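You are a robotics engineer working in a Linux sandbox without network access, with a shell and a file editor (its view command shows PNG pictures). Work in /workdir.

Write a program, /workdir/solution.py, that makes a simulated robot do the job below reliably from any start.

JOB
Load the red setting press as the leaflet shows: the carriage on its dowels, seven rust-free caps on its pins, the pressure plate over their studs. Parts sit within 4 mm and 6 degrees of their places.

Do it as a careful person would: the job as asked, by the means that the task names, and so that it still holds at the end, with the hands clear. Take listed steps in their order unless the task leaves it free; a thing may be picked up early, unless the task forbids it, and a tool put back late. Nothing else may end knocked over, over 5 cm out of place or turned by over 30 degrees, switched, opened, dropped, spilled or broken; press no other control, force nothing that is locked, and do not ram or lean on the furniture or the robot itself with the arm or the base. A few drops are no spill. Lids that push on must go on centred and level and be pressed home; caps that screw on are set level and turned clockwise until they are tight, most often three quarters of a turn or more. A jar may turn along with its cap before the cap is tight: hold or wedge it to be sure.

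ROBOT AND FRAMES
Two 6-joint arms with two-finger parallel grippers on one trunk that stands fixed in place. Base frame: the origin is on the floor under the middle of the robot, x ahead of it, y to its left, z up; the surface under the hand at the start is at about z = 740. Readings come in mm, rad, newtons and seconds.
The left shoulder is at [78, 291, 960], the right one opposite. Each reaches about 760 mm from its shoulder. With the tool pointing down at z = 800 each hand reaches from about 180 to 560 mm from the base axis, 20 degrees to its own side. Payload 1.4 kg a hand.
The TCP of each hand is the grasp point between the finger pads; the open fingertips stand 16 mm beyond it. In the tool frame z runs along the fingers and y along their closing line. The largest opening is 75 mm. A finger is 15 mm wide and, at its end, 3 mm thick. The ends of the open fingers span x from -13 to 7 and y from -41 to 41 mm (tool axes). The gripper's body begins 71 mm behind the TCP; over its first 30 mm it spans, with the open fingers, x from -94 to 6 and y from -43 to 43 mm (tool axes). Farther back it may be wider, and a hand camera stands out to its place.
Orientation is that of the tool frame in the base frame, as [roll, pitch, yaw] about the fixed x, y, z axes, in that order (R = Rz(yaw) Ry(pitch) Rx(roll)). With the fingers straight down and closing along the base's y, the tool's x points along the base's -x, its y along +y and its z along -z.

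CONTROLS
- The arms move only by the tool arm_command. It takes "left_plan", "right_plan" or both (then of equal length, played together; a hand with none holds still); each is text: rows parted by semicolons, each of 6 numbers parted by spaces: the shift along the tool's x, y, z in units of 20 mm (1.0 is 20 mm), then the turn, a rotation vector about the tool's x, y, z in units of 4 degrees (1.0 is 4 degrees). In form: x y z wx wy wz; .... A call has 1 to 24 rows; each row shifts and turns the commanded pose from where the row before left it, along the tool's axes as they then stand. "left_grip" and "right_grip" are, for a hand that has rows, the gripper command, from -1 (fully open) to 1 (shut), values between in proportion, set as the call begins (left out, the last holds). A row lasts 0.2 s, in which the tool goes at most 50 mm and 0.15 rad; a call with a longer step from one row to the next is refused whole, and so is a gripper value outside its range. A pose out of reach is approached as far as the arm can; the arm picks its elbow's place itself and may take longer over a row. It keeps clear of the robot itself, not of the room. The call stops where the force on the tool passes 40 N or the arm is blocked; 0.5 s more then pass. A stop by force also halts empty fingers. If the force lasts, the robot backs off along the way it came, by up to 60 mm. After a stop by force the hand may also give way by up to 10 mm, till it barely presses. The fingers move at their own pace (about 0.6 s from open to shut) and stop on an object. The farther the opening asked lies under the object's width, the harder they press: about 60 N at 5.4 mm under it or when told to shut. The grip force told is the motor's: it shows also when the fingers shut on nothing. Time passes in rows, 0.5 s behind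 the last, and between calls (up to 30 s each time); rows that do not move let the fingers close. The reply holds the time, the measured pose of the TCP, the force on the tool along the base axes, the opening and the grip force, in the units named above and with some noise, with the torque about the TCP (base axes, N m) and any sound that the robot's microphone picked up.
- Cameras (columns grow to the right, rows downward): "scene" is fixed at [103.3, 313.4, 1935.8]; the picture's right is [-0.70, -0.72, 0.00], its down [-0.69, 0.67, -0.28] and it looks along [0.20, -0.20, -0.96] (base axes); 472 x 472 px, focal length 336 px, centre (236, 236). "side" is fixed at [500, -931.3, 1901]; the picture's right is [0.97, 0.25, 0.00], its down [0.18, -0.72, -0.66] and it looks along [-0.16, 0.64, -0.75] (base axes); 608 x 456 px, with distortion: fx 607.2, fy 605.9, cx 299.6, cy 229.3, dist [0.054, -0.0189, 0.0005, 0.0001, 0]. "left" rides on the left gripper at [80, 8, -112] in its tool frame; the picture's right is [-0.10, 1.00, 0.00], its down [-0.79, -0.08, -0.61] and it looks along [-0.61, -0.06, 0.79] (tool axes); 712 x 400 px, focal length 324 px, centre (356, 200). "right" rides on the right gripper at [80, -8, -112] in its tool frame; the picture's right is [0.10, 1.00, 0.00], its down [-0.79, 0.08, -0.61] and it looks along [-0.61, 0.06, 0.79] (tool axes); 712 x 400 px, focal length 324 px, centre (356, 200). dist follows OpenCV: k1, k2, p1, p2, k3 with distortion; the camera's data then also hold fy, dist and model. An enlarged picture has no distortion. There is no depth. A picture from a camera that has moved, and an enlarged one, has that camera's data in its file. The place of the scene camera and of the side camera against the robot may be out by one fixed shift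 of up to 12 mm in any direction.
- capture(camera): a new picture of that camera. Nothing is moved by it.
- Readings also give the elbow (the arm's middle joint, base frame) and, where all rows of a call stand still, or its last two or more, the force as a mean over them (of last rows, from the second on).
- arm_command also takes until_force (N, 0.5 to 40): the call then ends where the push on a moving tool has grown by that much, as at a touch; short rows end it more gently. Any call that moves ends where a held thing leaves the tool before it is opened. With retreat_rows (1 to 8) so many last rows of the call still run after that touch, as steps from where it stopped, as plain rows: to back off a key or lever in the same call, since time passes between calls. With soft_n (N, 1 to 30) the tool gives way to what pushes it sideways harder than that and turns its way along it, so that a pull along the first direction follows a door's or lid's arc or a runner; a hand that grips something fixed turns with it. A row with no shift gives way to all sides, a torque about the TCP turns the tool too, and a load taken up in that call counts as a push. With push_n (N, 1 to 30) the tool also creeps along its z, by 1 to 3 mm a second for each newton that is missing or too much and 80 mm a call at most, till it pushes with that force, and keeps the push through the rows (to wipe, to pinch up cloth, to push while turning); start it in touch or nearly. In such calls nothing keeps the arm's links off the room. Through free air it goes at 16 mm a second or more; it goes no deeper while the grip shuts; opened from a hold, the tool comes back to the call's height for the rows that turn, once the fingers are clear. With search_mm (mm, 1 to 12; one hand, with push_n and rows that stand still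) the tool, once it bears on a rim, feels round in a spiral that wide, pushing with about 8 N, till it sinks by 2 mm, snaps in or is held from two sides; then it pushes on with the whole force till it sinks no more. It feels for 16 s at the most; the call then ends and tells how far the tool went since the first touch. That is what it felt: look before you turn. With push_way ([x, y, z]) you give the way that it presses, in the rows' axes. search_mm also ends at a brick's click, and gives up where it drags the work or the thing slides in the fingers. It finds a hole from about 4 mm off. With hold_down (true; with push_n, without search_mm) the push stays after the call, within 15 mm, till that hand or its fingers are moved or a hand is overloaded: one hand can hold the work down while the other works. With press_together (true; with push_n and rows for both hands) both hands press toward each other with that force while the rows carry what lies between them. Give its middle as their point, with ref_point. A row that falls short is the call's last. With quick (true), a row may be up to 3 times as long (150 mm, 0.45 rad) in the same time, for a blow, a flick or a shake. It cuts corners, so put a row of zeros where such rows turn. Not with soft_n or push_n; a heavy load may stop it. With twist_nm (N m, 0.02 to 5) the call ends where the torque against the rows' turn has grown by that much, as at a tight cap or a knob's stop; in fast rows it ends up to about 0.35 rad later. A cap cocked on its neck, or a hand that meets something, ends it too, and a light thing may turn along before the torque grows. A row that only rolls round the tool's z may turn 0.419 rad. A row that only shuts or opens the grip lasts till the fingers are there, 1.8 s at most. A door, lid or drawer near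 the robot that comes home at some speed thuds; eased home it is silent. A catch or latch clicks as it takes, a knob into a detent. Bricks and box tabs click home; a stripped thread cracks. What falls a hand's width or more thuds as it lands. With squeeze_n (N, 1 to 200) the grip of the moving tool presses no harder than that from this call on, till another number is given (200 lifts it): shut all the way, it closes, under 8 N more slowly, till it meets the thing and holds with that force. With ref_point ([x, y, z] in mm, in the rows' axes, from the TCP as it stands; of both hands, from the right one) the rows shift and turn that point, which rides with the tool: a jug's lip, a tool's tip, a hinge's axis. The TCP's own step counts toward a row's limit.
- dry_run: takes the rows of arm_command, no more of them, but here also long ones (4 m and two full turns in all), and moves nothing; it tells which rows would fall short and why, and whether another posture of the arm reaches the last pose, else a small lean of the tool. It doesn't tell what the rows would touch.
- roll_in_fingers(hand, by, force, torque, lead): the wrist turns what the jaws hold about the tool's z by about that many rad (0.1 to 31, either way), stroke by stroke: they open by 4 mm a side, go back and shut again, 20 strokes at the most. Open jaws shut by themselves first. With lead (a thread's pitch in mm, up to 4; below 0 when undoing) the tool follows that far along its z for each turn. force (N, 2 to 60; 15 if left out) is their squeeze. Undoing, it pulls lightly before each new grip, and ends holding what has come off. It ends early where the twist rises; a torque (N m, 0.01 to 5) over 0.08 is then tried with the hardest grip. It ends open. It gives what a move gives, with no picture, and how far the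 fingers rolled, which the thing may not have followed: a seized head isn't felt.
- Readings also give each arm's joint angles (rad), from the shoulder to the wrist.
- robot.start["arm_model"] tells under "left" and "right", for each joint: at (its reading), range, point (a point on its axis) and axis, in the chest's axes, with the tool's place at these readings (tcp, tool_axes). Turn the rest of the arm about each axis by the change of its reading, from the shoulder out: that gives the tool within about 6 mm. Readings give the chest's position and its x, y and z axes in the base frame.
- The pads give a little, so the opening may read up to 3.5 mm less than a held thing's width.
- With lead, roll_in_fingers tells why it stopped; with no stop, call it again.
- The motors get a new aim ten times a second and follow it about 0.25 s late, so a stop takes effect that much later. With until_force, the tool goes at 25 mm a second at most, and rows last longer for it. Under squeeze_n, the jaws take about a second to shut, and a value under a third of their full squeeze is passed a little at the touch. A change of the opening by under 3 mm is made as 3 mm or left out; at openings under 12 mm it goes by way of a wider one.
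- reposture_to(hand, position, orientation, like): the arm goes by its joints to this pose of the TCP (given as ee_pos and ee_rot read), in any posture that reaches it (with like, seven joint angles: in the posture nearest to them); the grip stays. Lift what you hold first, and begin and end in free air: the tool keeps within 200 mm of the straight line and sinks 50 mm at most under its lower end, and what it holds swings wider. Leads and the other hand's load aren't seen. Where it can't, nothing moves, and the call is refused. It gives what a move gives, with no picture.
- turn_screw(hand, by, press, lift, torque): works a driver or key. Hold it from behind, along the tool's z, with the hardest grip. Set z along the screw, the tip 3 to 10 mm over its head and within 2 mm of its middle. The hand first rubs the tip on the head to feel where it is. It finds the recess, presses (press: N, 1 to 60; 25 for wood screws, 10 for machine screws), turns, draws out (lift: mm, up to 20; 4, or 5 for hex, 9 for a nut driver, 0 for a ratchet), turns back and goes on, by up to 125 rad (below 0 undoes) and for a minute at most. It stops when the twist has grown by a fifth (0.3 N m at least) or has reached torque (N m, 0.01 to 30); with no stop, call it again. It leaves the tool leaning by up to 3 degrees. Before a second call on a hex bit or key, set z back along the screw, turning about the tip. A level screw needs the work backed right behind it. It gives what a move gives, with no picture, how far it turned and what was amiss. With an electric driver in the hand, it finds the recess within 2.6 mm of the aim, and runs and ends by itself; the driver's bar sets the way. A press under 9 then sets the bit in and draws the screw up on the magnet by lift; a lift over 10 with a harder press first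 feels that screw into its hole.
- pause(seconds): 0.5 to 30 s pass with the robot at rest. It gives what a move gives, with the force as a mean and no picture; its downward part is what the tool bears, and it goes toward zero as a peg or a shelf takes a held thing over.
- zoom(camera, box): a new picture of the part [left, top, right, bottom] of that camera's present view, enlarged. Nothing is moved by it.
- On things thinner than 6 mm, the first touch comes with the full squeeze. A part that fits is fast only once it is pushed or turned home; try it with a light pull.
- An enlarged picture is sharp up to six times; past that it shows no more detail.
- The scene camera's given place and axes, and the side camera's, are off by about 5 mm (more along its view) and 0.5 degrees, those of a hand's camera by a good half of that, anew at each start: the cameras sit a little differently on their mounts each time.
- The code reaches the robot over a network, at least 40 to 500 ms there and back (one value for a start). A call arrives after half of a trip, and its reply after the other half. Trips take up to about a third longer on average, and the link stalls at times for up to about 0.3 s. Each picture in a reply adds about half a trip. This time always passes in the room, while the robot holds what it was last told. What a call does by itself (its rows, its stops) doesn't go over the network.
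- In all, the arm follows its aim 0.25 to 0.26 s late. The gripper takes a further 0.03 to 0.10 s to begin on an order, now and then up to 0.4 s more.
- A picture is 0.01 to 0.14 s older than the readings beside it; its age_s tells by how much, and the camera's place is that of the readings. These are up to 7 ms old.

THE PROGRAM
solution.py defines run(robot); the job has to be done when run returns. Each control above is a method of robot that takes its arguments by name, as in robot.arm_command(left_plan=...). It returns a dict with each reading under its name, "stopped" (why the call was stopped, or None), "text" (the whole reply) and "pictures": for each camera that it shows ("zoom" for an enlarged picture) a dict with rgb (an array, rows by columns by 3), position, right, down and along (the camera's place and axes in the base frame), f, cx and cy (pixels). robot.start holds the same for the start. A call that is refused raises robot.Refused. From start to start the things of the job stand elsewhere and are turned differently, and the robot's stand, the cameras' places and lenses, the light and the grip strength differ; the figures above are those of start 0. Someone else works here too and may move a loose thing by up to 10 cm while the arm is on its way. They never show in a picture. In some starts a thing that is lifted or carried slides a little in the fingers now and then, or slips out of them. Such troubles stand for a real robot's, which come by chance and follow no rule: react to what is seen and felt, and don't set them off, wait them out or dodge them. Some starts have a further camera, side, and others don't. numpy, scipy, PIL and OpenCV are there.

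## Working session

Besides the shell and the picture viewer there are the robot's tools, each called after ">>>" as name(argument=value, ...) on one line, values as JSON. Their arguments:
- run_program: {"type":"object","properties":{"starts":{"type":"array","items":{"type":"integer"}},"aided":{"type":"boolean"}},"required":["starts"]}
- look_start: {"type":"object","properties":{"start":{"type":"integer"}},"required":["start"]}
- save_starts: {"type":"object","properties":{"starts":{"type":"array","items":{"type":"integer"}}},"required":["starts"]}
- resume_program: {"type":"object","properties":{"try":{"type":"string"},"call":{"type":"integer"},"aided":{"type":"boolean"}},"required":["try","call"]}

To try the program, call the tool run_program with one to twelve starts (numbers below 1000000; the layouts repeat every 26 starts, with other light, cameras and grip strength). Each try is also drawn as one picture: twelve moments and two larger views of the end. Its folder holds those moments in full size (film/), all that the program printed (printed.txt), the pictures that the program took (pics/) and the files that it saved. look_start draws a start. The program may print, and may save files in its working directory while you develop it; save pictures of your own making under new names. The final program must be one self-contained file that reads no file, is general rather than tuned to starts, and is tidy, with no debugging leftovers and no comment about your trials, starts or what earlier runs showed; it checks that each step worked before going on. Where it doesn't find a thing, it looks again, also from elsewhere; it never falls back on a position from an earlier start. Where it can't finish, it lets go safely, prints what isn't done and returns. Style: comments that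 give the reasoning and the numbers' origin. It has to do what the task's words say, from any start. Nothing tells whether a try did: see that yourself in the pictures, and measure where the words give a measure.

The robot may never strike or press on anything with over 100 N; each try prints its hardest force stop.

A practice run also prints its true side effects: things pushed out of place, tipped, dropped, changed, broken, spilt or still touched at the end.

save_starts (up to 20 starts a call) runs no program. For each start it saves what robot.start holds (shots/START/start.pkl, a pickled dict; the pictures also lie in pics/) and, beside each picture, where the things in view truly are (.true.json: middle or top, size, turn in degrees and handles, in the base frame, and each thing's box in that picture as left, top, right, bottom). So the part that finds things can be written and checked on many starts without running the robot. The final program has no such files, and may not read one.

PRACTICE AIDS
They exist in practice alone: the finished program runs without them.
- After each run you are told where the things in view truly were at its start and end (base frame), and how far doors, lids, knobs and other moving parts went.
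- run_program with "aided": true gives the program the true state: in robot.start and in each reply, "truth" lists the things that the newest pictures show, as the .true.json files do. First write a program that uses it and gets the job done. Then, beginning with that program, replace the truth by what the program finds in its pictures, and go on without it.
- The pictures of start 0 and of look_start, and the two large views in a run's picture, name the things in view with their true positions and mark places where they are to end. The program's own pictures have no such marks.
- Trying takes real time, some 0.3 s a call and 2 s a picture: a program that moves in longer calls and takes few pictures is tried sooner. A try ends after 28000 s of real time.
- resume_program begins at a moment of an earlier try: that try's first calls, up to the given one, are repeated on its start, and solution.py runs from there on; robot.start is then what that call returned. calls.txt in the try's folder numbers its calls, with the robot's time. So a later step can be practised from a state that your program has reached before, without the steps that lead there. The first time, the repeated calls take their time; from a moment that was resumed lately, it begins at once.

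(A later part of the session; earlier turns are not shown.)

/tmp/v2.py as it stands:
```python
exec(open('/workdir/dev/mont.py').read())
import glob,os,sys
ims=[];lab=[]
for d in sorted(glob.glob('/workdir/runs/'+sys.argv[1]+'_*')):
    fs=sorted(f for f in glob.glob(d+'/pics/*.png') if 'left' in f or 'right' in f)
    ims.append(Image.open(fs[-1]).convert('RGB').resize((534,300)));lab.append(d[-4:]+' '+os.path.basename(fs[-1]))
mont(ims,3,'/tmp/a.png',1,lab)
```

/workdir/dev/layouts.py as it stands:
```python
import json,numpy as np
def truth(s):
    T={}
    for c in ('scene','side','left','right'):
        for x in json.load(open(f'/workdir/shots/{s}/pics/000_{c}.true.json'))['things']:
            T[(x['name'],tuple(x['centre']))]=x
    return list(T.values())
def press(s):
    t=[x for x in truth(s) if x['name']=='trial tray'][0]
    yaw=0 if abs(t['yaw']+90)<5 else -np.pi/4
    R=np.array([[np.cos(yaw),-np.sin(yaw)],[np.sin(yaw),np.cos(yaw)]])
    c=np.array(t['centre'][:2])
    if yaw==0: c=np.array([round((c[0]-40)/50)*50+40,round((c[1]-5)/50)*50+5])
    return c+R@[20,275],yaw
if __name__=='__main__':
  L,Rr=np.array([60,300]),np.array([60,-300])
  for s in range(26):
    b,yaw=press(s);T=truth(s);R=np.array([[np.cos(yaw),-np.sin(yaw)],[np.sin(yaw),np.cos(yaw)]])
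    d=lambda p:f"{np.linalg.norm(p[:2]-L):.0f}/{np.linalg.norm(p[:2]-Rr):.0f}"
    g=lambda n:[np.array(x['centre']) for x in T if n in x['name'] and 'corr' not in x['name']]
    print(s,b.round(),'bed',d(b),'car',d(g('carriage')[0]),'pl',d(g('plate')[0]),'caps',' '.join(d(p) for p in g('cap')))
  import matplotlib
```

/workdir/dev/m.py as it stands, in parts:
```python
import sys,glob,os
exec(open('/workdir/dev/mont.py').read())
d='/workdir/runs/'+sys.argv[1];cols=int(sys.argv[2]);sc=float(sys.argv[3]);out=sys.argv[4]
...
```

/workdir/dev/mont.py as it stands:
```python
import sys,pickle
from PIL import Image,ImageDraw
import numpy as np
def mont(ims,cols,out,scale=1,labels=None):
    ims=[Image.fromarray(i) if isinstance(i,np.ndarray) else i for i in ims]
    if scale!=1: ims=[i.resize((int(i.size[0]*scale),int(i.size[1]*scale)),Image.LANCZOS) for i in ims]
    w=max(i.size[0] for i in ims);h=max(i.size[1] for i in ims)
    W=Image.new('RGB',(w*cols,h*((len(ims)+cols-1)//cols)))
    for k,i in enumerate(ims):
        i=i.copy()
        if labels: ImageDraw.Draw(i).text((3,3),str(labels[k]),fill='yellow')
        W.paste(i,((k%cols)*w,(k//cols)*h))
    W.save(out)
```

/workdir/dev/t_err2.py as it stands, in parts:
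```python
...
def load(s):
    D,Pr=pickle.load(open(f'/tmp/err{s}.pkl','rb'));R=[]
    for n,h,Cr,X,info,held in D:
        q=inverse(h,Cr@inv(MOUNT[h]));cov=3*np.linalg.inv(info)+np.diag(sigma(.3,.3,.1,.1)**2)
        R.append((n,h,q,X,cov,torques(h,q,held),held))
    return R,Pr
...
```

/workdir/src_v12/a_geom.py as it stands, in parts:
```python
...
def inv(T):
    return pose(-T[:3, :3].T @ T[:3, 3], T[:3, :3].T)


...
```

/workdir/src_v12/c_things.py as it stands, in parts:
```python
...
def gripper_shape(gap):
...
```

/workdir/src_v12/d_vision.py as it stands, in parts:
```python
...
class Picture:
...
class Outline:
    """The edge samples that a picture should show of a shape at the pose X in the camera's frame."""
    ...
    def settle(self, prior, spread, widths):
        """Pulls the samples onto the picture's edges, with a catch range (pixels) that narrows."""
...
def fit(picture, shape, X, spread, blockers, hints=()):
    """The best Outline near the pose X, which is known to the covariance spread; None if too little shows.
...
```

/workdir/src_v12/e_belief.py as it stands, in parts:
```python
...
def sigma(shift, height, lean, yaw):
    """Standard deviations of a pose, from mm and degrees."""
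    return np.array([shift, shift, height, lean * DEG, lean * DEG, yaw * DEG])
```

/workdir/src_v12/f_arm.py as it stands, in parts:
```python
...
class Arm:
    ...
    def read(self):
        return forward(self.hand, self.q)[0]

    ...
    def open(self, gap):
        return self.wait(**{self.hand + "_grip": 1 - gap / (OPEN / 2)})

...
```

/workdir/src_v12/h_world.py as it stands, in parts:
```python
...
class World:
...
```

>>> run_program(starts=[1134,1135,1136,1137,1138,1139,1140,1141,1142,1143,1144,1145])

```text
start 1134: the program ran to its end; ended at 726 s after 389 calls; force stops 0; side effects: none; picture: runs/050_start1134/film.png
truly, at the start (base frame, mm): setting carriage middle [409.0, 284.0, 769.0], turned 121.0 degrees; blue datum cap middle [717.0, -200.0, 779.0], turned 13.0 degrees; olive trial cap middle [353.0, -4.0, 779.0], turned 59.0 degrees; bright trial cap middle [396.0, -276.0, 785.0], turned -90.0 degrees; olive trial cap middle [634.0, -152.0, 779.0], turned 133.0 degrees; bright trial cap middle [377.0, -103.0, 779.0], turned 154.0 degrees; olive trial cap middle [443.0, -407.0, 779.0], turned 23.0 degrees; bright trial cap middle [479.0, -347.0, 779.0], turned -176.0 degrees; pressure plate middle [616.0, 296.0, 758.0], turned 2.0 degrees; corroded trial cap middle [459.0, -213.0, 785.0], turned -90.0 degrees; trial tray middle [490.0, -245.0, 755.0], turned -90.0 degrees
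truly, at the end (base frame, mm): setting carriage middle [505.0, 30.0, 803.0], turned -90.0 degrees; blue datum cap middle [504.0, 30.0, 826.0], turned 14.0 degrees; olive trial cap middle [548.0, 56.0, 826.0], turned 120.0 degrees; bright trial cap middle [462.0, 4.0, 826.0], turned 11.0 degrees; olive trial cap middle [462.0, 53.0, 826.0], turned 84.0 degrees; bright trial cap middle [549.0, 6.0, 826.0], turned 135.0 degrees; olive trial cap middle [505.0, -21.0, 826.0], turned 24.0 degrees; bright trial cap middle [506.0, 78.0, 826.0], turned 175.0 degrees; pressure plate middle [505.0, 29.0, 867.0], turned -29.0 degrees
The press is loaded.

start 1135: the program ran to its end; ended at 866 s after 497 calls; force stops 0; side effects: none; picture: runs/050_start1135/film.png
truly, at the start (base frame, mm): setting carriage middle [614.0, 40.0, 769.0], turned 41.0 degrees; blue datum cap middle [333.0, -663.0, 779.0], turned -61.0 degrees; olive trial cap middle [322.0, -122.0, 779.0], turned -28.0 degrees; bright trial cap middle [223.0, -279.0, 779.0], turned -164.0 degrees; olive trial cap middle [462.0, -596.0, 779.0], turned -75.0 degrees; bright trial cap middle [146.0, -515.0, 779.0], turned -178.0 degrees; olive trial cap middle [212.0, -593.0, 779.0], turned -12.0 degrees; bright trial cap middle [60.0, -469.0, 779.0], turned 57.0 degrees; pressure plate middle [737.0, -101.0, 758.0], turned 124.0 degrees; corroded trial cap middle [244.0, -404.0, 785.0], turned -135.0 degrees; trial tray middle [244.0, -449.0, 755.0], turned -135.0 degrees; laundry crate middle [-67.0, -774.0, 775.0], turned -135.0 degrees
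truly, at the end (base frame, mm): setting carriage middle [448.0, -265.0, 803.0], turned -135.0 degrees; blue datum cap middle [447.0, -266.0, 826.0], turned -1.0 degrees; olive trial cap middle [412.0, -300.0, 826.0], turned -142.0 degrees; bright trial cap middle [483.0, -230.0, 826.0], turned 102.0 degrees; olive trial cap middle [435.0, -218.0, 826.0], turned -21.0 degrees; bright trial cap middle [461.0, -312.0, 826.0], turned 147.0 degrees; olive trial cap middle [495.0, -279.0, 826.0], turned -7.0 degrees; bright trial cap middle [401.0, -251.0, 826.0], turned -95.0 degrees; pressure plate middle [447.0, -264.0, 867.0], turned 45.0 degrees; laundry crate middle [-67.0, -774.0, 775.0], turned -135.0 degrees; corroded trial cap middle [244.0, -404.0, 785.0], turned -135.0 degrees; trial tray middle [244.0, -449.0, 755.0], turned -135.0 degrees
The press is loaded.

start 1136: the program ran to its end; ended at 773 s after 413 calls; force stops 0; side effects: none; picture: runs/050_start1136/film.png
truly, at the start (base frame, mm): setting carriage middle [317.0, 518.0, 769.0], turned 66.0 degrees; blue datum cap middle [687.0, 37.0, 779.0], turned 47.0 degrees; olive trial cap middle [338.0, 53.0, 779.0], turned 68.0 degrees; bright trial cap middle [225.0, -69.0, 779.0], turned -55.0 degrees; olive trial cap middle [523.0, 54.0, 779.0], turned -98.0 degrees; bright trial cap middle [257.0, -157.0, 779.0], turned 37.0 degrees; olive trial cap middle [257.0, 160.0, 779.0], turned 83.0 degrees; bright trial cap middle [228.0, 59.0, 779.0], turned 7.0 degrees; pressure plate middle [522.0, 500.0, 758.0], turned 22.0 degrees; corroded trial cap middle [359.0, -13.0, 785.0], turned -90.0 degrees; trial tray middle [390.0, -45.0, 755.0], turned -90.0 degrees
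truly, at the end (base frame, mm): setting carriage middle [405.0, 230.0, 803.0], turned -90.0 degrees; olive trial cap middle [404.0, 180.0, 826.0], turned 32.0 degrees; bright trial cap middle [405.0, 280.0, 826.0], turned -5.0 degrees; olive trial cap middle [360.0, 254.0, 826.0], turned -118.0 degrees; bright trial cap middle [448.0, 206.0, 826.0], turned 108.0 degrees; olive trial cap middle [448.0, 255.0, 826.0], turned -156.0 degrees; bright trial cap middle [361.0, 205.0, 826.0], turned 8.0 degrees; pressure plate middle [404.0, 230.0, 867.0], turned -30.0 degrees
The press is loaded.

start 1137: the program ran to its end; ended at 735 s after 426 calls; force stops 0; side effects: none; picture: runs/050_start1137/film.png
truly, at the start (base frame, mm): setting carriage middle [373.0, 290.0, 769.0], turned -73.0 degrees; blue datum cap middle [349.0, -414.0, 779.0], turned -164.0 degrees; olive trial cap middle [300.0, -63.0, 779.0], turned 66.0 degrees; bright trial cap middle [296.0, -158.0, 779.0], turned 16.0 degrees; olive trial cap middle [628.0, -375.0, 779.0], turned 34.0 degrees; bright trial cap middle [280.0, -381.0, 779.0], turned 89.0 degrees; olive trial cap middle [500.0, -421.0, 779.0], turned -49.0 degrees; bright trial cap middle [656.0, -223.0, 779.0], turned -119.0 degrees; pressure plate middle [549.0, 259.0, 758.0], turned 89.0 degrees; corroded trial cap middle [409.0, -263.0, 785.0], turned -90.0 degrees; trial tray middle [440.0, -295.0, 755.0], turned -90.0 degrees; laundry crate middle [450.0, -745.0, 775.0], turned -90.0 degrees
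truly, at the end (base frame, mm): setting carriage middle [456.0, -20.0, 803.0], turned -90.0 degrees; blue datum cap middle [454.0, -22.0, 826.0], turned -44.0 degrees; olive trial cap middle [497.0, 5.0, 826.0], turned 117.0 degrees; bright trial cap middle [498.0, -46.0, 826.0], turned -64.0 degrees; olive trial cap middle [412.0, 3.0, 826.0], turned 85.0 degrees; bright trial cap middle [456.0, 28.0, 826.0], turned -145.0 degrees; olive trial cap middle [455.0, -70.0, 826.0], turned -9.0 degrees; bright trial cap middle [413.0, -46.0, 826.0], turned -170.0 degrees; pressure plate middle [455.0, -21.0, 867.0], turned 30.0 degrees
The press is loaded.

start 1138: the program ran to its end; ended at 771 s after 396 calls; force stops 0; side effects: none; picture: runs/050_start1138/film.png
truly, at the start (base frame, mm): setting carriage middle [348.0, 533.0, 769.0], turned 53.0 degrees; blue datum cap middle [613.0, -209.0, 779.0], turned -24.0 degrees; olive trial cap middle [294.0, 252.0, 779.0], turned -156.0 degrees; bright trial cap middle [431.0, -204.0, 779.0], turned 133.0 degrees; olive trial cap middle [642.0, -37.0, 779.0], turned -137.0 degrees; bright trial cap middle [295.0, 110.0, 779.0], turned 159.0 degrees; olive trial cap middle [360.0, -254.0, 779.0], turned -25.0 degrees; bright trial cap middle [690.0, -118.0, 779.0], turned 81.0 degrees; pressure plate middle [567.0, 501.0, 758.0], turned -48.0 degrees; laundry crate middle [450.0, -545.0, 775.0], turned -90.0 degrees; corroded trial cap middle [408.0, -63.0, 785.0], turned -90.0 degrees; trial tray middle [440.0, -95.0, 755.0], turned -90.0 degrees
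truly, at the end (base frame, mm): setting carriage middle [455.0, 179.0, 803.0], turned -90.0 degrees; blue datum cap middle [454.0, 179.0, 826.0], turned 5.0 degrees; olive trial cap middle [498.0, 204.0, 826.0], turned -67.0 degrees; bright trial cap middle [455.0, 229.0, 826.0], turned 132.0 degrees; olive trial cap middle [411.0, 204.0, 826.0], turned -100.0 degrees; bright trial cap middle [498.0, 156.0, 826.0], turned -112.0 degrees; olive trial cap middle [454.0, 130.0, 826.0], turned 94.0 degrees; bright trial cap middle [410.0, 155.0, 826.0], turned 120.0 degrees; pressure plate middle [455.0, 179.0, 867.0], turned -90.0 degrees
The press is loaded.

start 1139: the program ran to its end; ended at 633 s after 348 calls; force stops 0; side effects: none; picture: runs/050_start1139/film.png
truly, at the start (base frame, mm): setting carriage middle [325.0, 556.0, 769.0], turned -6.0 degrees; blue datum cap middle [325.0, -135.0, 779.0], turned 50.0 degrees; olive trial cap middle [420.0, 103.0, 779.0], turned -150.0 degrees; bright trial cap middle [331.0, 304.0, 779.0], turned -114.0 degrees; olive trial cap middle [299.0, 239.0, 779.0], turned 100.0 degrees; bright trial cap middle [623.0, 19.0, 779.0], turned 75.0 degrees; olive trial cap middle [535.0, 111.0, 779.0], turned -11.0 degrees; bright trial cap middle [508.0, -130.0, 779.0], turned -135.0 degrees; pressure plate middle [577.0, 534.0, 758.0], turned -99.0 degrees; laundry crate middle [450.0, -445.0, 775.0], turned -90.0 degrees; corroded trial cap middle [408.0, 37.0, 785.0], turned -90.0 degrees; trial tray middle [440.0, 5.0, 755.0], turned -90.0 degrees
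truly, at the end (base frame, mm): setting carriage middle [455.0, 280.0, 803.0], turned -89.0 degrees; blue datum cap middle [454.0, 279.0, 826.0], turned 129.0 degrees; olive trial cap middle [455.0, 228.0, 826.0], turned 90.0 degrees; bright trial cap middle [498.0, 256.0, 826.0], turned -44.0 degrees; olive trial cap middle [497.0, 305.0, 826.0], turned -160.0 degrees; bright trial cap middle [412.0, 255.0, 826.0], turned 145.0 degrees; olive trial cap middle [411.0, 304.0, 826.0], turned -11.0 degrees; bright trial cap middle [455.0, 329.0, 826.0], turned -146.0 degrees; pressure plate middle [455.0, 280.0, 867.0], turned -89.0 degrees
The press is loaded.

start 1140: the program ran to its end; ended at 766 s after 378 calls; force stops 0; side effects: none; picture: runs/050_start1140/film.png
truly, at the start (base frame, mm): setting carriage middle [321.0, 349.0, 769.0], turned -73.0 degrees; blue datum cap middle [423.0, -332.0, 779.0], turned 95.0 degrees; olive trial cap middle [261.0, -162.0, 779.0], turned 30.0 degrees; bright trial cap middle [230.0, -61.0, 779.0], turned -64.0 degrees; olive trial cap middle [321.0, -390.0, 779.0], turned 108.0 degrees; bright trial cap middle [218.0, -314.0, 779.0], turned 145.0 degrees; olive trial cap middle [600.0, -217.0, 779.0], turned 53.0 degrees; bright trial cap middle [273.0, 7.0, 779.0], turned -151.0 degrees; pressure plate middle [543.0, 320.0, 758.0], turned -18.0 degrees; corroded trial cap middle [369.0, -214.0, 785.0], turned -89.0 degrees; trial tray middle [402.0, -244.0, 755.0], turned -89.0 degrees
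truly, at the end (base frame, mm): setting carriage middle [405.0, 30.0, 803.0], turned -90.0 degrees; blue datum cap middle [405.0, 29.0, 826.0], turned -169.0 degrees; olive trial cap middle [447.0, 54.0, 826.0], turned 70.0 degrees; bright trial cap middle [405.0, 79.0, 826.0], turned 77.0 degrees; olive trial cap middle [362.0, 54.0, 826.0], turned -101.0 degrees; bright trial cap middle [361.0, 6.0, 826.0], turned -90.0 degrees; olive trial cap middle [405.0, -22.0, 826.0], turned 84.0 degrees; bright trial cap middle [447.0, 6.0, 826.0], turned 149.0 degrees; pressure plate middle [406.0, 30.0, 867.0], turned -90.0 degrees
The press is loaded.

start 1141: the program ran to its end; ended at 835 s after 483 calls; force stops 0; side effects: none; picture: runs/050_start1141/film.png
truly, at the start (base frame, mm): setting carriage middle [271.0, 362.0, 769.0], turned 121.0 degrees; blue datum cap middle [365.0, -355.0, 779.0], turned -124.0 degrees; olive trial cap middle [211.0, -345.0, 779.0], turned 133.0 degrees; bright trial cap middle [278.0, -331.0, 779.0], turned -1.0 degrees; olive trial cap middle [231.0, -35.0, 779.0], turned -109.0 degrees; bright trial cap middle [201.0, 35.0, 779.0], turned 57.0 degrees; olive trial cap middle [520.0, -117.0, 779.0], turned -117.0 degrees; bright trial cap middle [564.0, -185.0, 779.0], turned -106.0 degrees; pressure plate middle [459.0, 441.0, 758.0], turned 4.0 degrees; laundry crate middle [350.0, -645.0, 775.0], turned -90.0 degrees; corroded trial cap middle [309.0, -163.0, 785.0], turned -90.0 degrees; trial tray middle [340.0, -195.0, 755.0], turned -90.0 degrees
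truly, at the end (base frame, mm): setting carriage middle [355.0, 80.0, 803.0], turned -90.0 degrees; blue datum cap middle [354.0, 80.0, 826.0], turned -133.0 degrees; olive trial cap middle [310.0, 105.0, 826.0], turned -2.0 degrees; bright trial cap middle [354.0, 131.0, 826.0], turned -19.0 degrees; olive trial cap middle [397.0, 105.0, 826.0], turned 172.0 degrees; bright trial cap middle [311.0, 55.0, 826.0], turned -94.0 degrees; olive trial cap middle [354.0, 30.0, 826.0], turned -176.0 degrees; bright trial cap middle [398.0, 55.0, 826.0], turned -75.0 degrees; pressure plate middle [354.0, 79.0, 867.0], turned -30.0 degrees
The press is loaded.

start 1142: the program ran to its end; ended at 947 s after 413 calls; force stops 0; side effects: none; picture: runs/050_start1142/film.png
truly, at the start (base frame, mm): setting carriage middle [249.0, 251.0, 769.0], turned -81.0 degrees; blue datum cap middle [558.0, -195.0, 779.0], turned -151.0 degrees; olive trial cap middle [231.0, -233.0, 779.0], turned -144.0 degrees; bright trial cap middle [573.0, -320.0, 779.0], turned -59.0 degrees; olive trial cap middle [348.0, -416.0, 779.0], turned -125.0 degrees; bright trial cap middle [228.0, -84.0, 779.0], turned 134.0 degrees; olive trial cap middle [251.0, -165.0, 779.0], turned -170.0 degrees; bright trial cap middle [538.0, -453.0, 779.0], turned -175.0 degrees; pressure plate middle [414.0, 365.0, 758.0], turned -89.0 degrees; corroded trial cap middle [358.0, -263.0, 785.0], turned -90.0 degrees; trial tray middle [390.0, -295.0, 755.0], turned -90.0 degrees
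truly, at the end (base frame, mm): setting carriage middle [405.0, -20.0, 803.0], turned -90.0 degrees; blue datum cap middle [404.0, -20.0, 826.0], turned 120.0 degrees; olive trial cap middle [363.0, 6.0, 826.0], turned -124.0 degrees; bright trial cap middle [405.0, 28.0, 826.0], turned -9.0 degrees; olive trial cap middle [405.0, -71.0, 826.0], turned -135.0 degrees; bright trial cap middle [363.0, -46.0, 826.0], turned -166.0 degrees; olive trial cap middle [448.0, 5.0, 826.0], turned -130.0 degrees; bright trial cap middle [448.0, -45.0, 826.0], turned -126.0 degrees; pressure plate middle [406.0, -20.0, 867.0], turned 150.0 degrees
The press is loaded.

start 1143: the program ran to its end; ended at 739 s after 434 calls; force stops 0; side effects: none; picture: runs/050_start1143/film.png
truly, at the start (base frame, mm): setting carriage middle [291.0, 390.0, 769.0], turned -17.0 degrees; blue datum cap middle [577.0, -210.0, 779.0], turned -65.0 degrees; olive trial cap middle [331.0, -45.0, 779.0], turned -84.0 degrees; bright trial cap middle [256.0, 5.0, 779.0], turned -53.0 degrees; olive trial cap middle [419.0, -321.0, 779.0], turned 136.0 degrees; bright trial cap middle [239.0, 74.0, 779.0], turned -16.0 degrees; olive trial cap middle [524.0, -52.0, 779.0], turned -20.0 degrees; bright trial cap middle [226.0, -147.0, 779.0], turned 175.0 degrees; pressure plate middle [488.0, 547.0, 758.0], turned 166.0 degrees; laundry crate middle [400.0, -595.0, 775.0], turned -90.0 degrees; corroded trial cap middle [359.0, -113.0, 785.0], turned -90.0 degrees; trial tray middle [390.0, -145.0, 755.0], turned -90.0 degrees
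truly, at the end (base frame, mm): setting carriage middle [405.0, 130.0, 803.0], turned -90.0 degrees; blue datum cap middle [404.0, 129.0, 826.0], turned -27.0 degrees; olive trial cap middle [403.0, 80.0, 826.0], turned -125.0 degrees; bright trial cap middle [447.0, 105.0, 826.0], turned 25.0 degrees; olive trial cap middle [447.0, 153.0, 826.0], turned -115.0 degrees; bright trial cap middle [404.0, 180.0, 826.0], turned 69.0 degrees; olive trial cap middle [361.0, 154.0, 826.0], turned -59.0 degrees; bright trial cap middle [361.0, 105.0, 826.0], turned -57.0 degrees; pressure plate middle [403.0, 129.0, 867.0], turned 90.0 degrees
The press is loaded.

start 1144: the program ran to its end; ended at 788 s after 416 calls; force stops 0; side effects: none; picture: runs/050_start1144/film.png
truly, at the start (base frame, mm): setting carriage middle [296.0, 318.0, 769.0], turned -109.0 degrees; blue datum cap middle [350.0, -358.0, 779.0], turned -175.0 degrees; olive trial cap middle [370.0, -148.0, 779.0], turned 72.0 degrees; bright trial cap middle [221.0, -303.0, 779.0], turned 175.0 degrees; olive trial cap middle [271.0, -67.0, 779.0], turned 29.0 degrees; bright trial cap middle [578.0, -237.0, 779.0], turned 65.0 degrees; olive trial cap middle [262.0, -403.0, 779.0], turned -65.0 degrees; bright trial cap middle [247.0, -148.0, 779.0], turned -43.0 degrees; pressure plate middle [501.0, 421.0, 758.0], turned 63.0 degrees; corroded trial cap middle [358.0, -213.0, 785.0], turned -90.0 degrees; trial tray middle [390.0, -245.0, 755.0], turned -90.0 degrees; laundry crate middle [400.0, -695.0, 775.0], turned -90.0 degrees
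truly, at the end (base frame, mm): setting carriage middle [405.0, 30.0, 803.0], turned -90.0 degrees; blue datum cap middle [404.0, 29.0, 826.0], turned -46.0 degrees; olive trial cap middle [362.0, 54.0, 826.0], turned 8.0 degrees; bright trial cap middle [362.0, 5.0, 826.0], turned -56.0 degrees; olive trial cap middle [447.0, 54.0, 826.0], turned 77.0 degrees; bright trial cap middle [448.0, 5.0, 826.0], turned 92.0 degrees; olive trial cap middle [405.0, -21.0, 826.0], turned 90.0 degrees; bright trial cap middle [405.0, 79.0, 826.0], turned 16.0 degrees; pressure plate middle [405.0, 29.0, 867.0], turned 30.0 degrees
The press is loaded.

start 1145: the program ran to its end; ended at 755 s after 384 calls; force stops 0; side effects: none; picture: runs/050_start1145/film.png
truly, at the start (base frame, mm): setting carriage middle [405.0, 390.0, 769.0], turned 173.0 degrees; blue datum cap middle [556.0, -55.0, 779.0], turned -82.0 degrees; olive trial cap middle [329.0, 139.0, 779.0], turned 137.0 degrees; bright trial cap middle [335.0, -176.0, 779.0], turned -123.0 degrees; olive trial cap middle [443.0, -56.0, 779.0], turned 88.0 degrees; bright trial cap middle [499.0, -302.0, 779.0], turned -165.0 degrees; olive trial cap middle [662.0, -89.0, 779.0], turned -110.0 degrees; bright trial cap middle [323.0, 4.0, 779.0], turned 57.0 degrees; pressure plate middle [588.0, 446.0, 758.0], turned -77.0 degrees; laundry crate middle [500.0, -595.0, 775.0], turned -90.0 degrees; corroded trial cap middle [459.0, -114.0, 785.0], turned -90.0 degrees; trial tray middle [490.0, -145.0, 755.0], turned -90.0 degrees
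truly, at the end (base frame, mm): setting carriage middle [505.0, 130.0, 803.0], turned -90.0 degrees; blue datum cap middle [504.0, 130.0, 826.0], turned -123.0 degrees; olive trial cap middle [547.0, 156.0, 826.0], turned -144.0 degrees; bright trial cap middle [505.0, 181.0, 826.0], turned -84.0 degrees; olive trial cap middle [504.0, 80.0, 826.0], turned 38.0 degrees; bright trial cap middle [462.0, 106.0, 826.0], turned -155.0 degrees; olive trial cap middle [460.0, 155.0, 826.0], turned -81.0 degrees; bright trial cap middle [547.0, 106.0, 826.0], turned 137.0 degrees; pressure plate middle [505.0, 131.0, 867.0], turned -90.0 degrees
The press is loaded.
```

```bash
cd /workdir; python /tmp/v2.py 050; cat > /tmp/sl.py <<'EOF'
exec(open('/workdir/dev/env.py').read())
import os
class R: start=pickle.load(open('/workdir/shots/0/start.pkl','rb'))
w=World(R);M={a.hand:inv(a.mount) for a in w.arms}
G=(0.0,14.0,24.0,28.0,36.0,39.0,44.0,47.0,60.0,75.0)
for d in sorted(sum((glob.glob(a) for a in sys.argv[1:]),[])):
    ep=[];last={'left':False,'right':False};X={}
    for f in sorted(glob.glob(d+'/pics/*_left.png')+glob.glob(d+'/pics/*_right.png'),key=lambda f:int(os.path.basename(f).split('_')[0])):
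        n,h=os.path.basename(f)[:-4].split('_');D=json.load(open(f[:-4]+'.json'));D['rgb']=cv2.imread(f)[...,::-1];pic=Picture(D,None)
        if h not in X: X[h]=fit(pic,gripper_shape(75.0),M[h],np.diag(sigma(3,3,.3,.3)**2),[]).X
        sc=[Outline(pic,gripper_shape(g),X[h]).settle(X[h],np.diag(sigma(.2,.2,.05,.05)**2),(2.,)).score for g in G]
        k=int(np.argmax(sc));shut=G[k] in (0,60) and sc[k]>.5
        if shut and not last[h]: ep.append(f'{h[0]}{n}:{G[k]:.0f}')
        last[h]=shut
    print(d[-4:],ep,flush=True)
EOF
(timeout 500 python /tmp/sl.py 'runs/050_start113*' & timeout 500 python /tmp/sl.py 'runs/050_start114*'; wait)
```

```text
1140 []
1134 []
1141 ['l445:60']
1135 ['r478:0']
1142 []
1136 []
1143 ['l064:60']
1137 []
1144 []
1138 []
1145 []
1139 ['l065:60']
```

View /tmp/a.png

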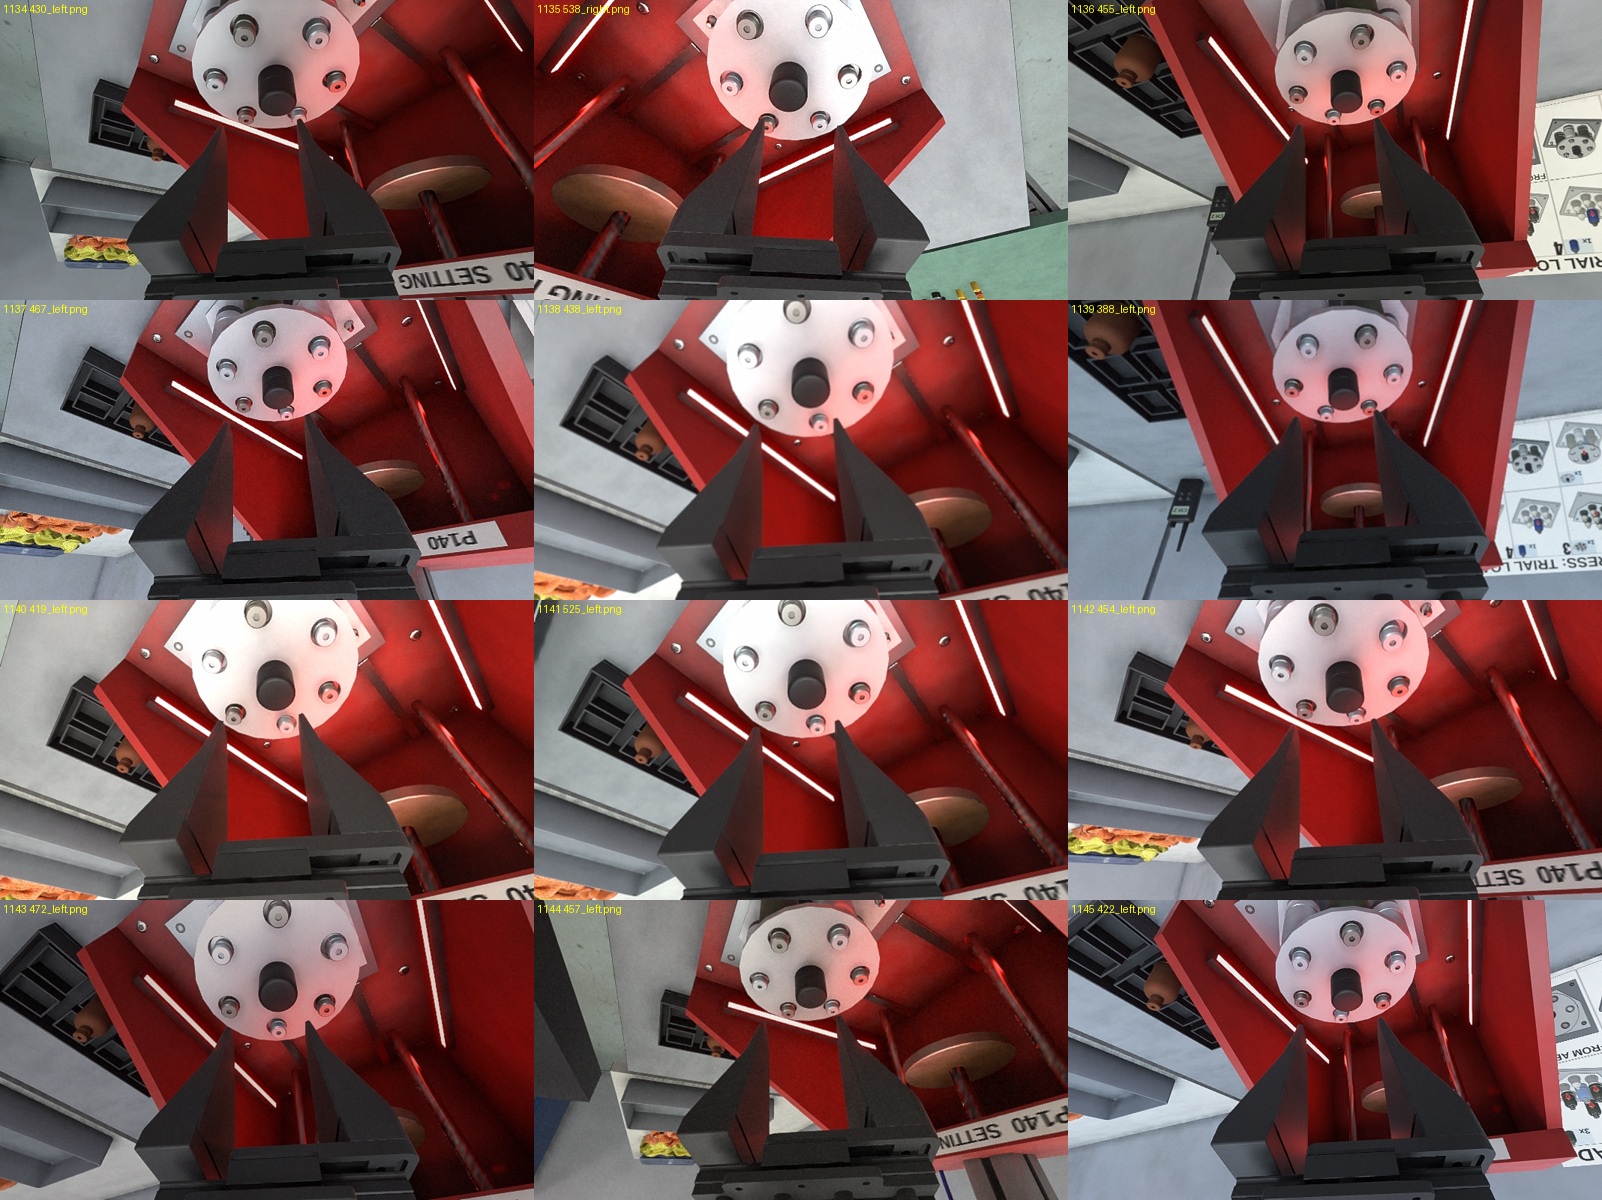

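```bash
cd /workdir; cat > /tmp/v4.py <<'EOF'
exec(open('/workdir/dev/mont.py').read())
import glob,os
ims=[];lab=[]
def hand(s): return sorted(f for f in glob.glob(f'/workdir/runs/050_start{s}/pics/*.png') if 'left' in f or 'right' in f)
for s,n in ((1135,478),(1139,65),(1141,445),(1143,64)):
    fs=hand(s);i=[int(os.path.basename(f)[:3]) for f in fs].index(n)
    for f in fs[i-2:i+2]: ims.append(Image.open(f).convert('RGB').resize((400,225)));lab.append(f'{s} '+os.path.basename(f))
for f in hand(1136)[-17:-9:2]: ims.append(Image.open(f).convert('RGB').resize((400,225)));lab.append('1136 '+os.path.basename(f))
mont(ims,4,'/tmp/a.png',1,lab)
EOF
python /tmp/v4.py; cmp solution.py dev/final_v12.py && cmp solution.py runs/050_start1145/solution.py && echo same
```

```text
same
```

View /tmp/a.png

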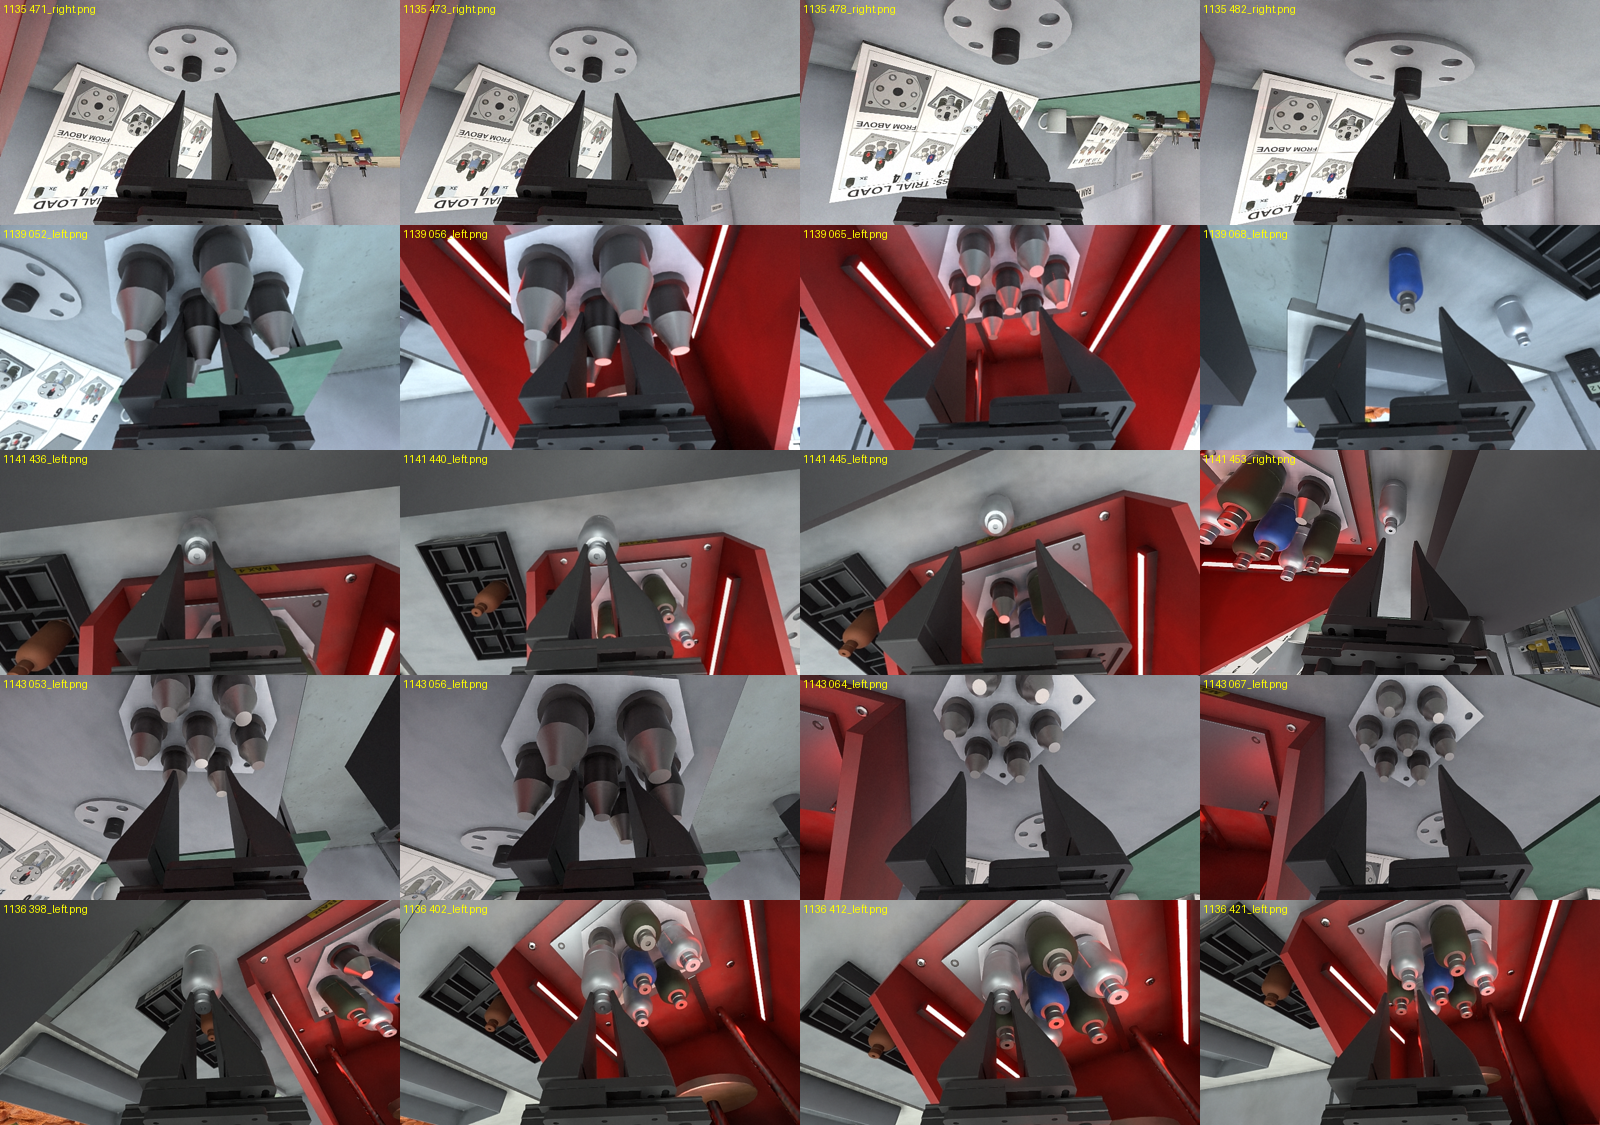

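>>> run_program(starts=[1146,1147,1148,1149])

```text
start 1146: the program ran to its end; ended at 862 s after 415 calls; force stops 0; side effects: none; picture: runs/051_start1146/film.png
truly, at the start (base frame, mm): setting carriage middle [304.0, 259.0, 769.0], turned -157.0 degrees; blue datum cap middle [501.0, -191.0, 779.0], turned -64.0 degrees; olive trial cap middle [261.0, -117.0, 779.0], turned -140.0 degrees; bright trial cap middle [605.0, -293.0, 779.0], turned -49.0 degrees; olive trial cap middle [216.0, -215.0, 779.0], turned -179.0 degrees; bright trial cap middle [252.0, -454.0, 779.0], turned 112.0 degrees; olive trial cap middle [457.0, -416.0, 779.0], turned 162.0 degrees; bright trial cap middle [348.0, -192.0, 779.0], turned -25.0 degrees; pressure plate middle [540.0, 307.0, 758.0], turned 125.0 degrees; corroded trial cap middle [358.0, -263.0, 785.0], turned -90.0 degrees; trial tray middle [390.0, -295.0, 755.0], turned -90.0 degrees; laundry crate middle [400.0, -745.0, 775.0], turned -90.0 degrees
truly, at the end (base frame, mm): setting carriage middle [405.0, -21.0, 803.0], turned -90.0 degrees; blue datum cap middle [404.0, -20.0, 826.0], turned -163.0 degrees; olive trial cap middle [447.0, 5.0, 826.0], turned -99.0 degrees; bright trial cap middle [447.0, -44.0, 826.0], turned -16.0 degrees; olive trial cap middle [361.0, 4.0, 826.0], turned -28.0 degrees; bright trial cap middle [362.0, -46.0, 826.0], turned -70.0 degrees; olive trial cap middle [405.0, -70.0, 826.0], turned -113.0 degrees; bright trial cap middle [404.0, 29.0, 826.0], turned -103.0 degrees; pressure plate middle [403.0, -21.0, 867.0], turned 90.0 degrees
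The press is loaded.

start 1147: the program ran to its end; ended at 882 s after 493 calls; force stops 0; side effects: none; picture: runs/051_start1147/film.png
truly, at the start (base frame, mm): setting carriage middle [360.0, 410.0, 769.0], turned 74.0 degrees; blue datum cap middle [650.0, -140.0, 779.0], turned -9.0 degrees; olive trial cap middle [309.0, -156.0, 779.0], turned -113.0 degrees; bright trial cap middle [441.0, -145.0, 779.0], turned 172.0 degrees; olive trial cap middle [608.0, -293.0, 779.0], turned -47.0 degrees; bright trial cap middle [278.0, -222.0, 779.0], turned 97.0 degrees; olive trial cap middle [430.0, -357.0, 779.0], turned -170.0 degrees; bright trial cap middle [654.0, -207.0, 779.0], turned 60.0 degrees; pressure plate middle [557.0, 330.0, 758.0], turned -62.0 degrees; corroded trial cap middle [408.0, -213.0, 785.0], turned -90.0 degrees; trial tray middle [440.0, -245.0, 755.0], turned -90.0 degrees; laundry crate middle [450.0, -695.0, 775.0], turned -90.0 degrees
truly, at the end (base frame, mm): setting carriage middle [455.0, 30.0, 803.0], turned -90.0 degrees; blue datum cap middle [456.0, 31.0, 826.0], turned -59.0 degrees; olive trial cap middle [498.0, 56.0, 826.0], turned -94.0 degrees; bright trial cap middle [412.0, 5.0, 826.0], turned 93.0 degrees; olive trial cap middle [413.0, 54.0, 826.0], turned 2.0 degrees; bright trial cap middle [498.0, 5.0, 826.0], turned 146.0 degrees; olive trial cap middle [456.0, -21.0, 826.0], turned -150.0 degrees; bright trial cap middle [456.0, 79.0, 826.0], turned 69.0 degrees; pressure plate middle [455.0, 30.0, 867.0], turned -90.0 degrees
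The press is loaded.

start 1148: the program ran to its end; ended at 953 s after 456 calls; force stops 0; side effects: none; picture: runs/051_start1148/film.png
truly, at the start (base frame, mm): setting carriage middle [383.0, 650.0, 769.0], turned 109.0 degrees; blue datum cap middle [410.0, -29.0, 785.0], turned -132.0 degrees; olive trial cap middle [289.0, 129.0, 779.0], turned -91.0 degrees; bright trial cap middle [294.0, 185.0, 779.0], turned 2.0 degrees; olive trial cap middle [659.0, 64.0, 779.0], turned -117.0 degrees; bright trial cap middle [314.0, -125.0, 779.0], turned 177.0 degrees; olive trial cap middle [631.0, -55.0, 779.0], turned 33.0 degrees; bright trial cap middle [427.0, -158.0, 779.0], turned -114.0 degrees; pressure plate middle [571.0, 607.0, 758.0], turned -90.0 degrees; laundry crate middle [450.0, -445.0, 775.0], turned -90.0 degrees; corroded trial cap middle [408.0, 36.0, 785.0], turned -90.0 degrees; trial tray middle [440.0, 5.0, 755.0], turned -90.0 degrees
truly, at the end (base frame, mm): setting carriage middle [455.0, 279.0, 803.0], turned -90.0 degrees; blue datum cap middle [455.0, 280.0, 826.0], turned 52.0 degrees; olive trial cap middle [497.0, 305.0, 826.0], turned 29.0 degrees; bright trial cap middle [498.0, 253.0, 826.0], turned -69.0 degrees; olive trial cap middle [455.0, 231.0, 826.0], turned -77.0 degrees; bright trial cap middle [412.0, 255.0, 826.0], turned -25.0 degrees; olive trial cap middle [411.0, 303.0, 826.0], turned 123.0 degrees; bright trial cap middle [455.0, 330.0, 826.0], turned -107.0 degrees; pressure plate middle [455.0, 279.0, 867.0], turned -90.0 degrees
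The press is loaded.

start 1149: the program ran to its end; ended at 620 s after 369 calls; force stops 0; side effects: none; picture: runs/051_start1149/film.png
truly, at the start (base frame, mm): setting carriage middle [296.0, 558.0, 769.0], turned -11.0 degrees; blue datum cap middle [478.0, 151.0, 779.0], turned 124.0 degrees; olive trial cap middle [279.0, 419.0, 779.0], turned -164.0 degrees; bright trial cap middle [235.0, 211.0, 779.0], turned 28.0 degrees; olive trial cap middle [636.0, 117.0, 779.0], turned 53.0 degrees; bright trial cap middle [505.0, -67.0, 779.0], turned -14.0 degrees; olive trial cap middle [369.0, -111.0, 779.0], turned -159.0 degrees; bright trial cap middle [602.0, 45.0, 779.0], turned -177.0 degrees; pressure plate middle [481.0, 669.0, 758.0], turned -15.0 degrees; laundry crate middle [400.0, -395.0, 775.0], turned -90.0 degrees; corroded trial cap middle [358.0, 87.0, 785.0], turned -90.0 degrees; trial tray middle [390.0, 55.0, 755.0], turned -90.0 degrees; two-way radio middle [790.0, -120.0, 832.0], turned -105.0 degrees
truly, at the end (base frame, mm): setting carriage middle [405.0, 329.0, 803.0], turned -90.0 degrees; blue datum cap middle [404.0, 330.0, 826.0], turned 34.0 degrees; olive trial cap middle [404.0, 279.0, 826.0], turned -94.0 degrees; bright trial cap middle [363.0, 304.0, 826.0], turned -43.0 degrees; olive trial cap middle [361.0, 355.0, 826.0], turned -7.0 degrees; bright trial cap middle [448.0, 305.0, 826.0], turned -25.0 degrees; olive trial cap middle [447.0, 355.0, 826.0], turned -109.0 degrees; bright trial cap middle [405.0, 380.0, 826.0], turned 173.0 degrees; pressure plate middle [405.0, 330.0, 867.0], turned -90.0 degrees
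The press is loaded.
```

```bash
cd /workdir; (timeout 400 python /tmp/sl.py 'runs/051_start114[67]' & timeout 400 python /tmp/sl.py 'runs/051_start114[89]'; wait) | tee /tmp/sl.txt; cat > /tmp/v5.py <<'EOF'
exec(open('/workdir/dev/mont.py').read())
import glob,os,re
ims=[];lab=[]
def hand(s): return sorted(f for f in glob.glob(f'/workdir/runs/051_start{s}/pics/*.png') if 'left' in f or 'right' in f)
def put(s,f): ims.append(Image.open(f).convert('RGB').resize((400,225)));lab.append(f'{s} '+os.path.basename(f))
for s in range(1146,1150): put(s,hand(s)[-1])
for l in open('/tmp/sl.txt'):
    s=int(l[:4]);fs=hand(s)
    for n in re.findall(r'[lr](\d+):',l):
        i=[int(os.path.basename(f)[:3]) for f in fs].index(int(n))
        for f in fs[i-2:i+2]: put(s,f)
mont(ims,4,'/tmp/a.png',1,lab)
EOF
python /tmp/v5.py; cmp solution.py runs/051_start1149/solution.py && echo same
```

```text
1146 ['r344:60']
1148 ['l087:60', 'l266:60', 'l389:60']
1147 ['l074:60', 'l490:60']
1149 []
same
```

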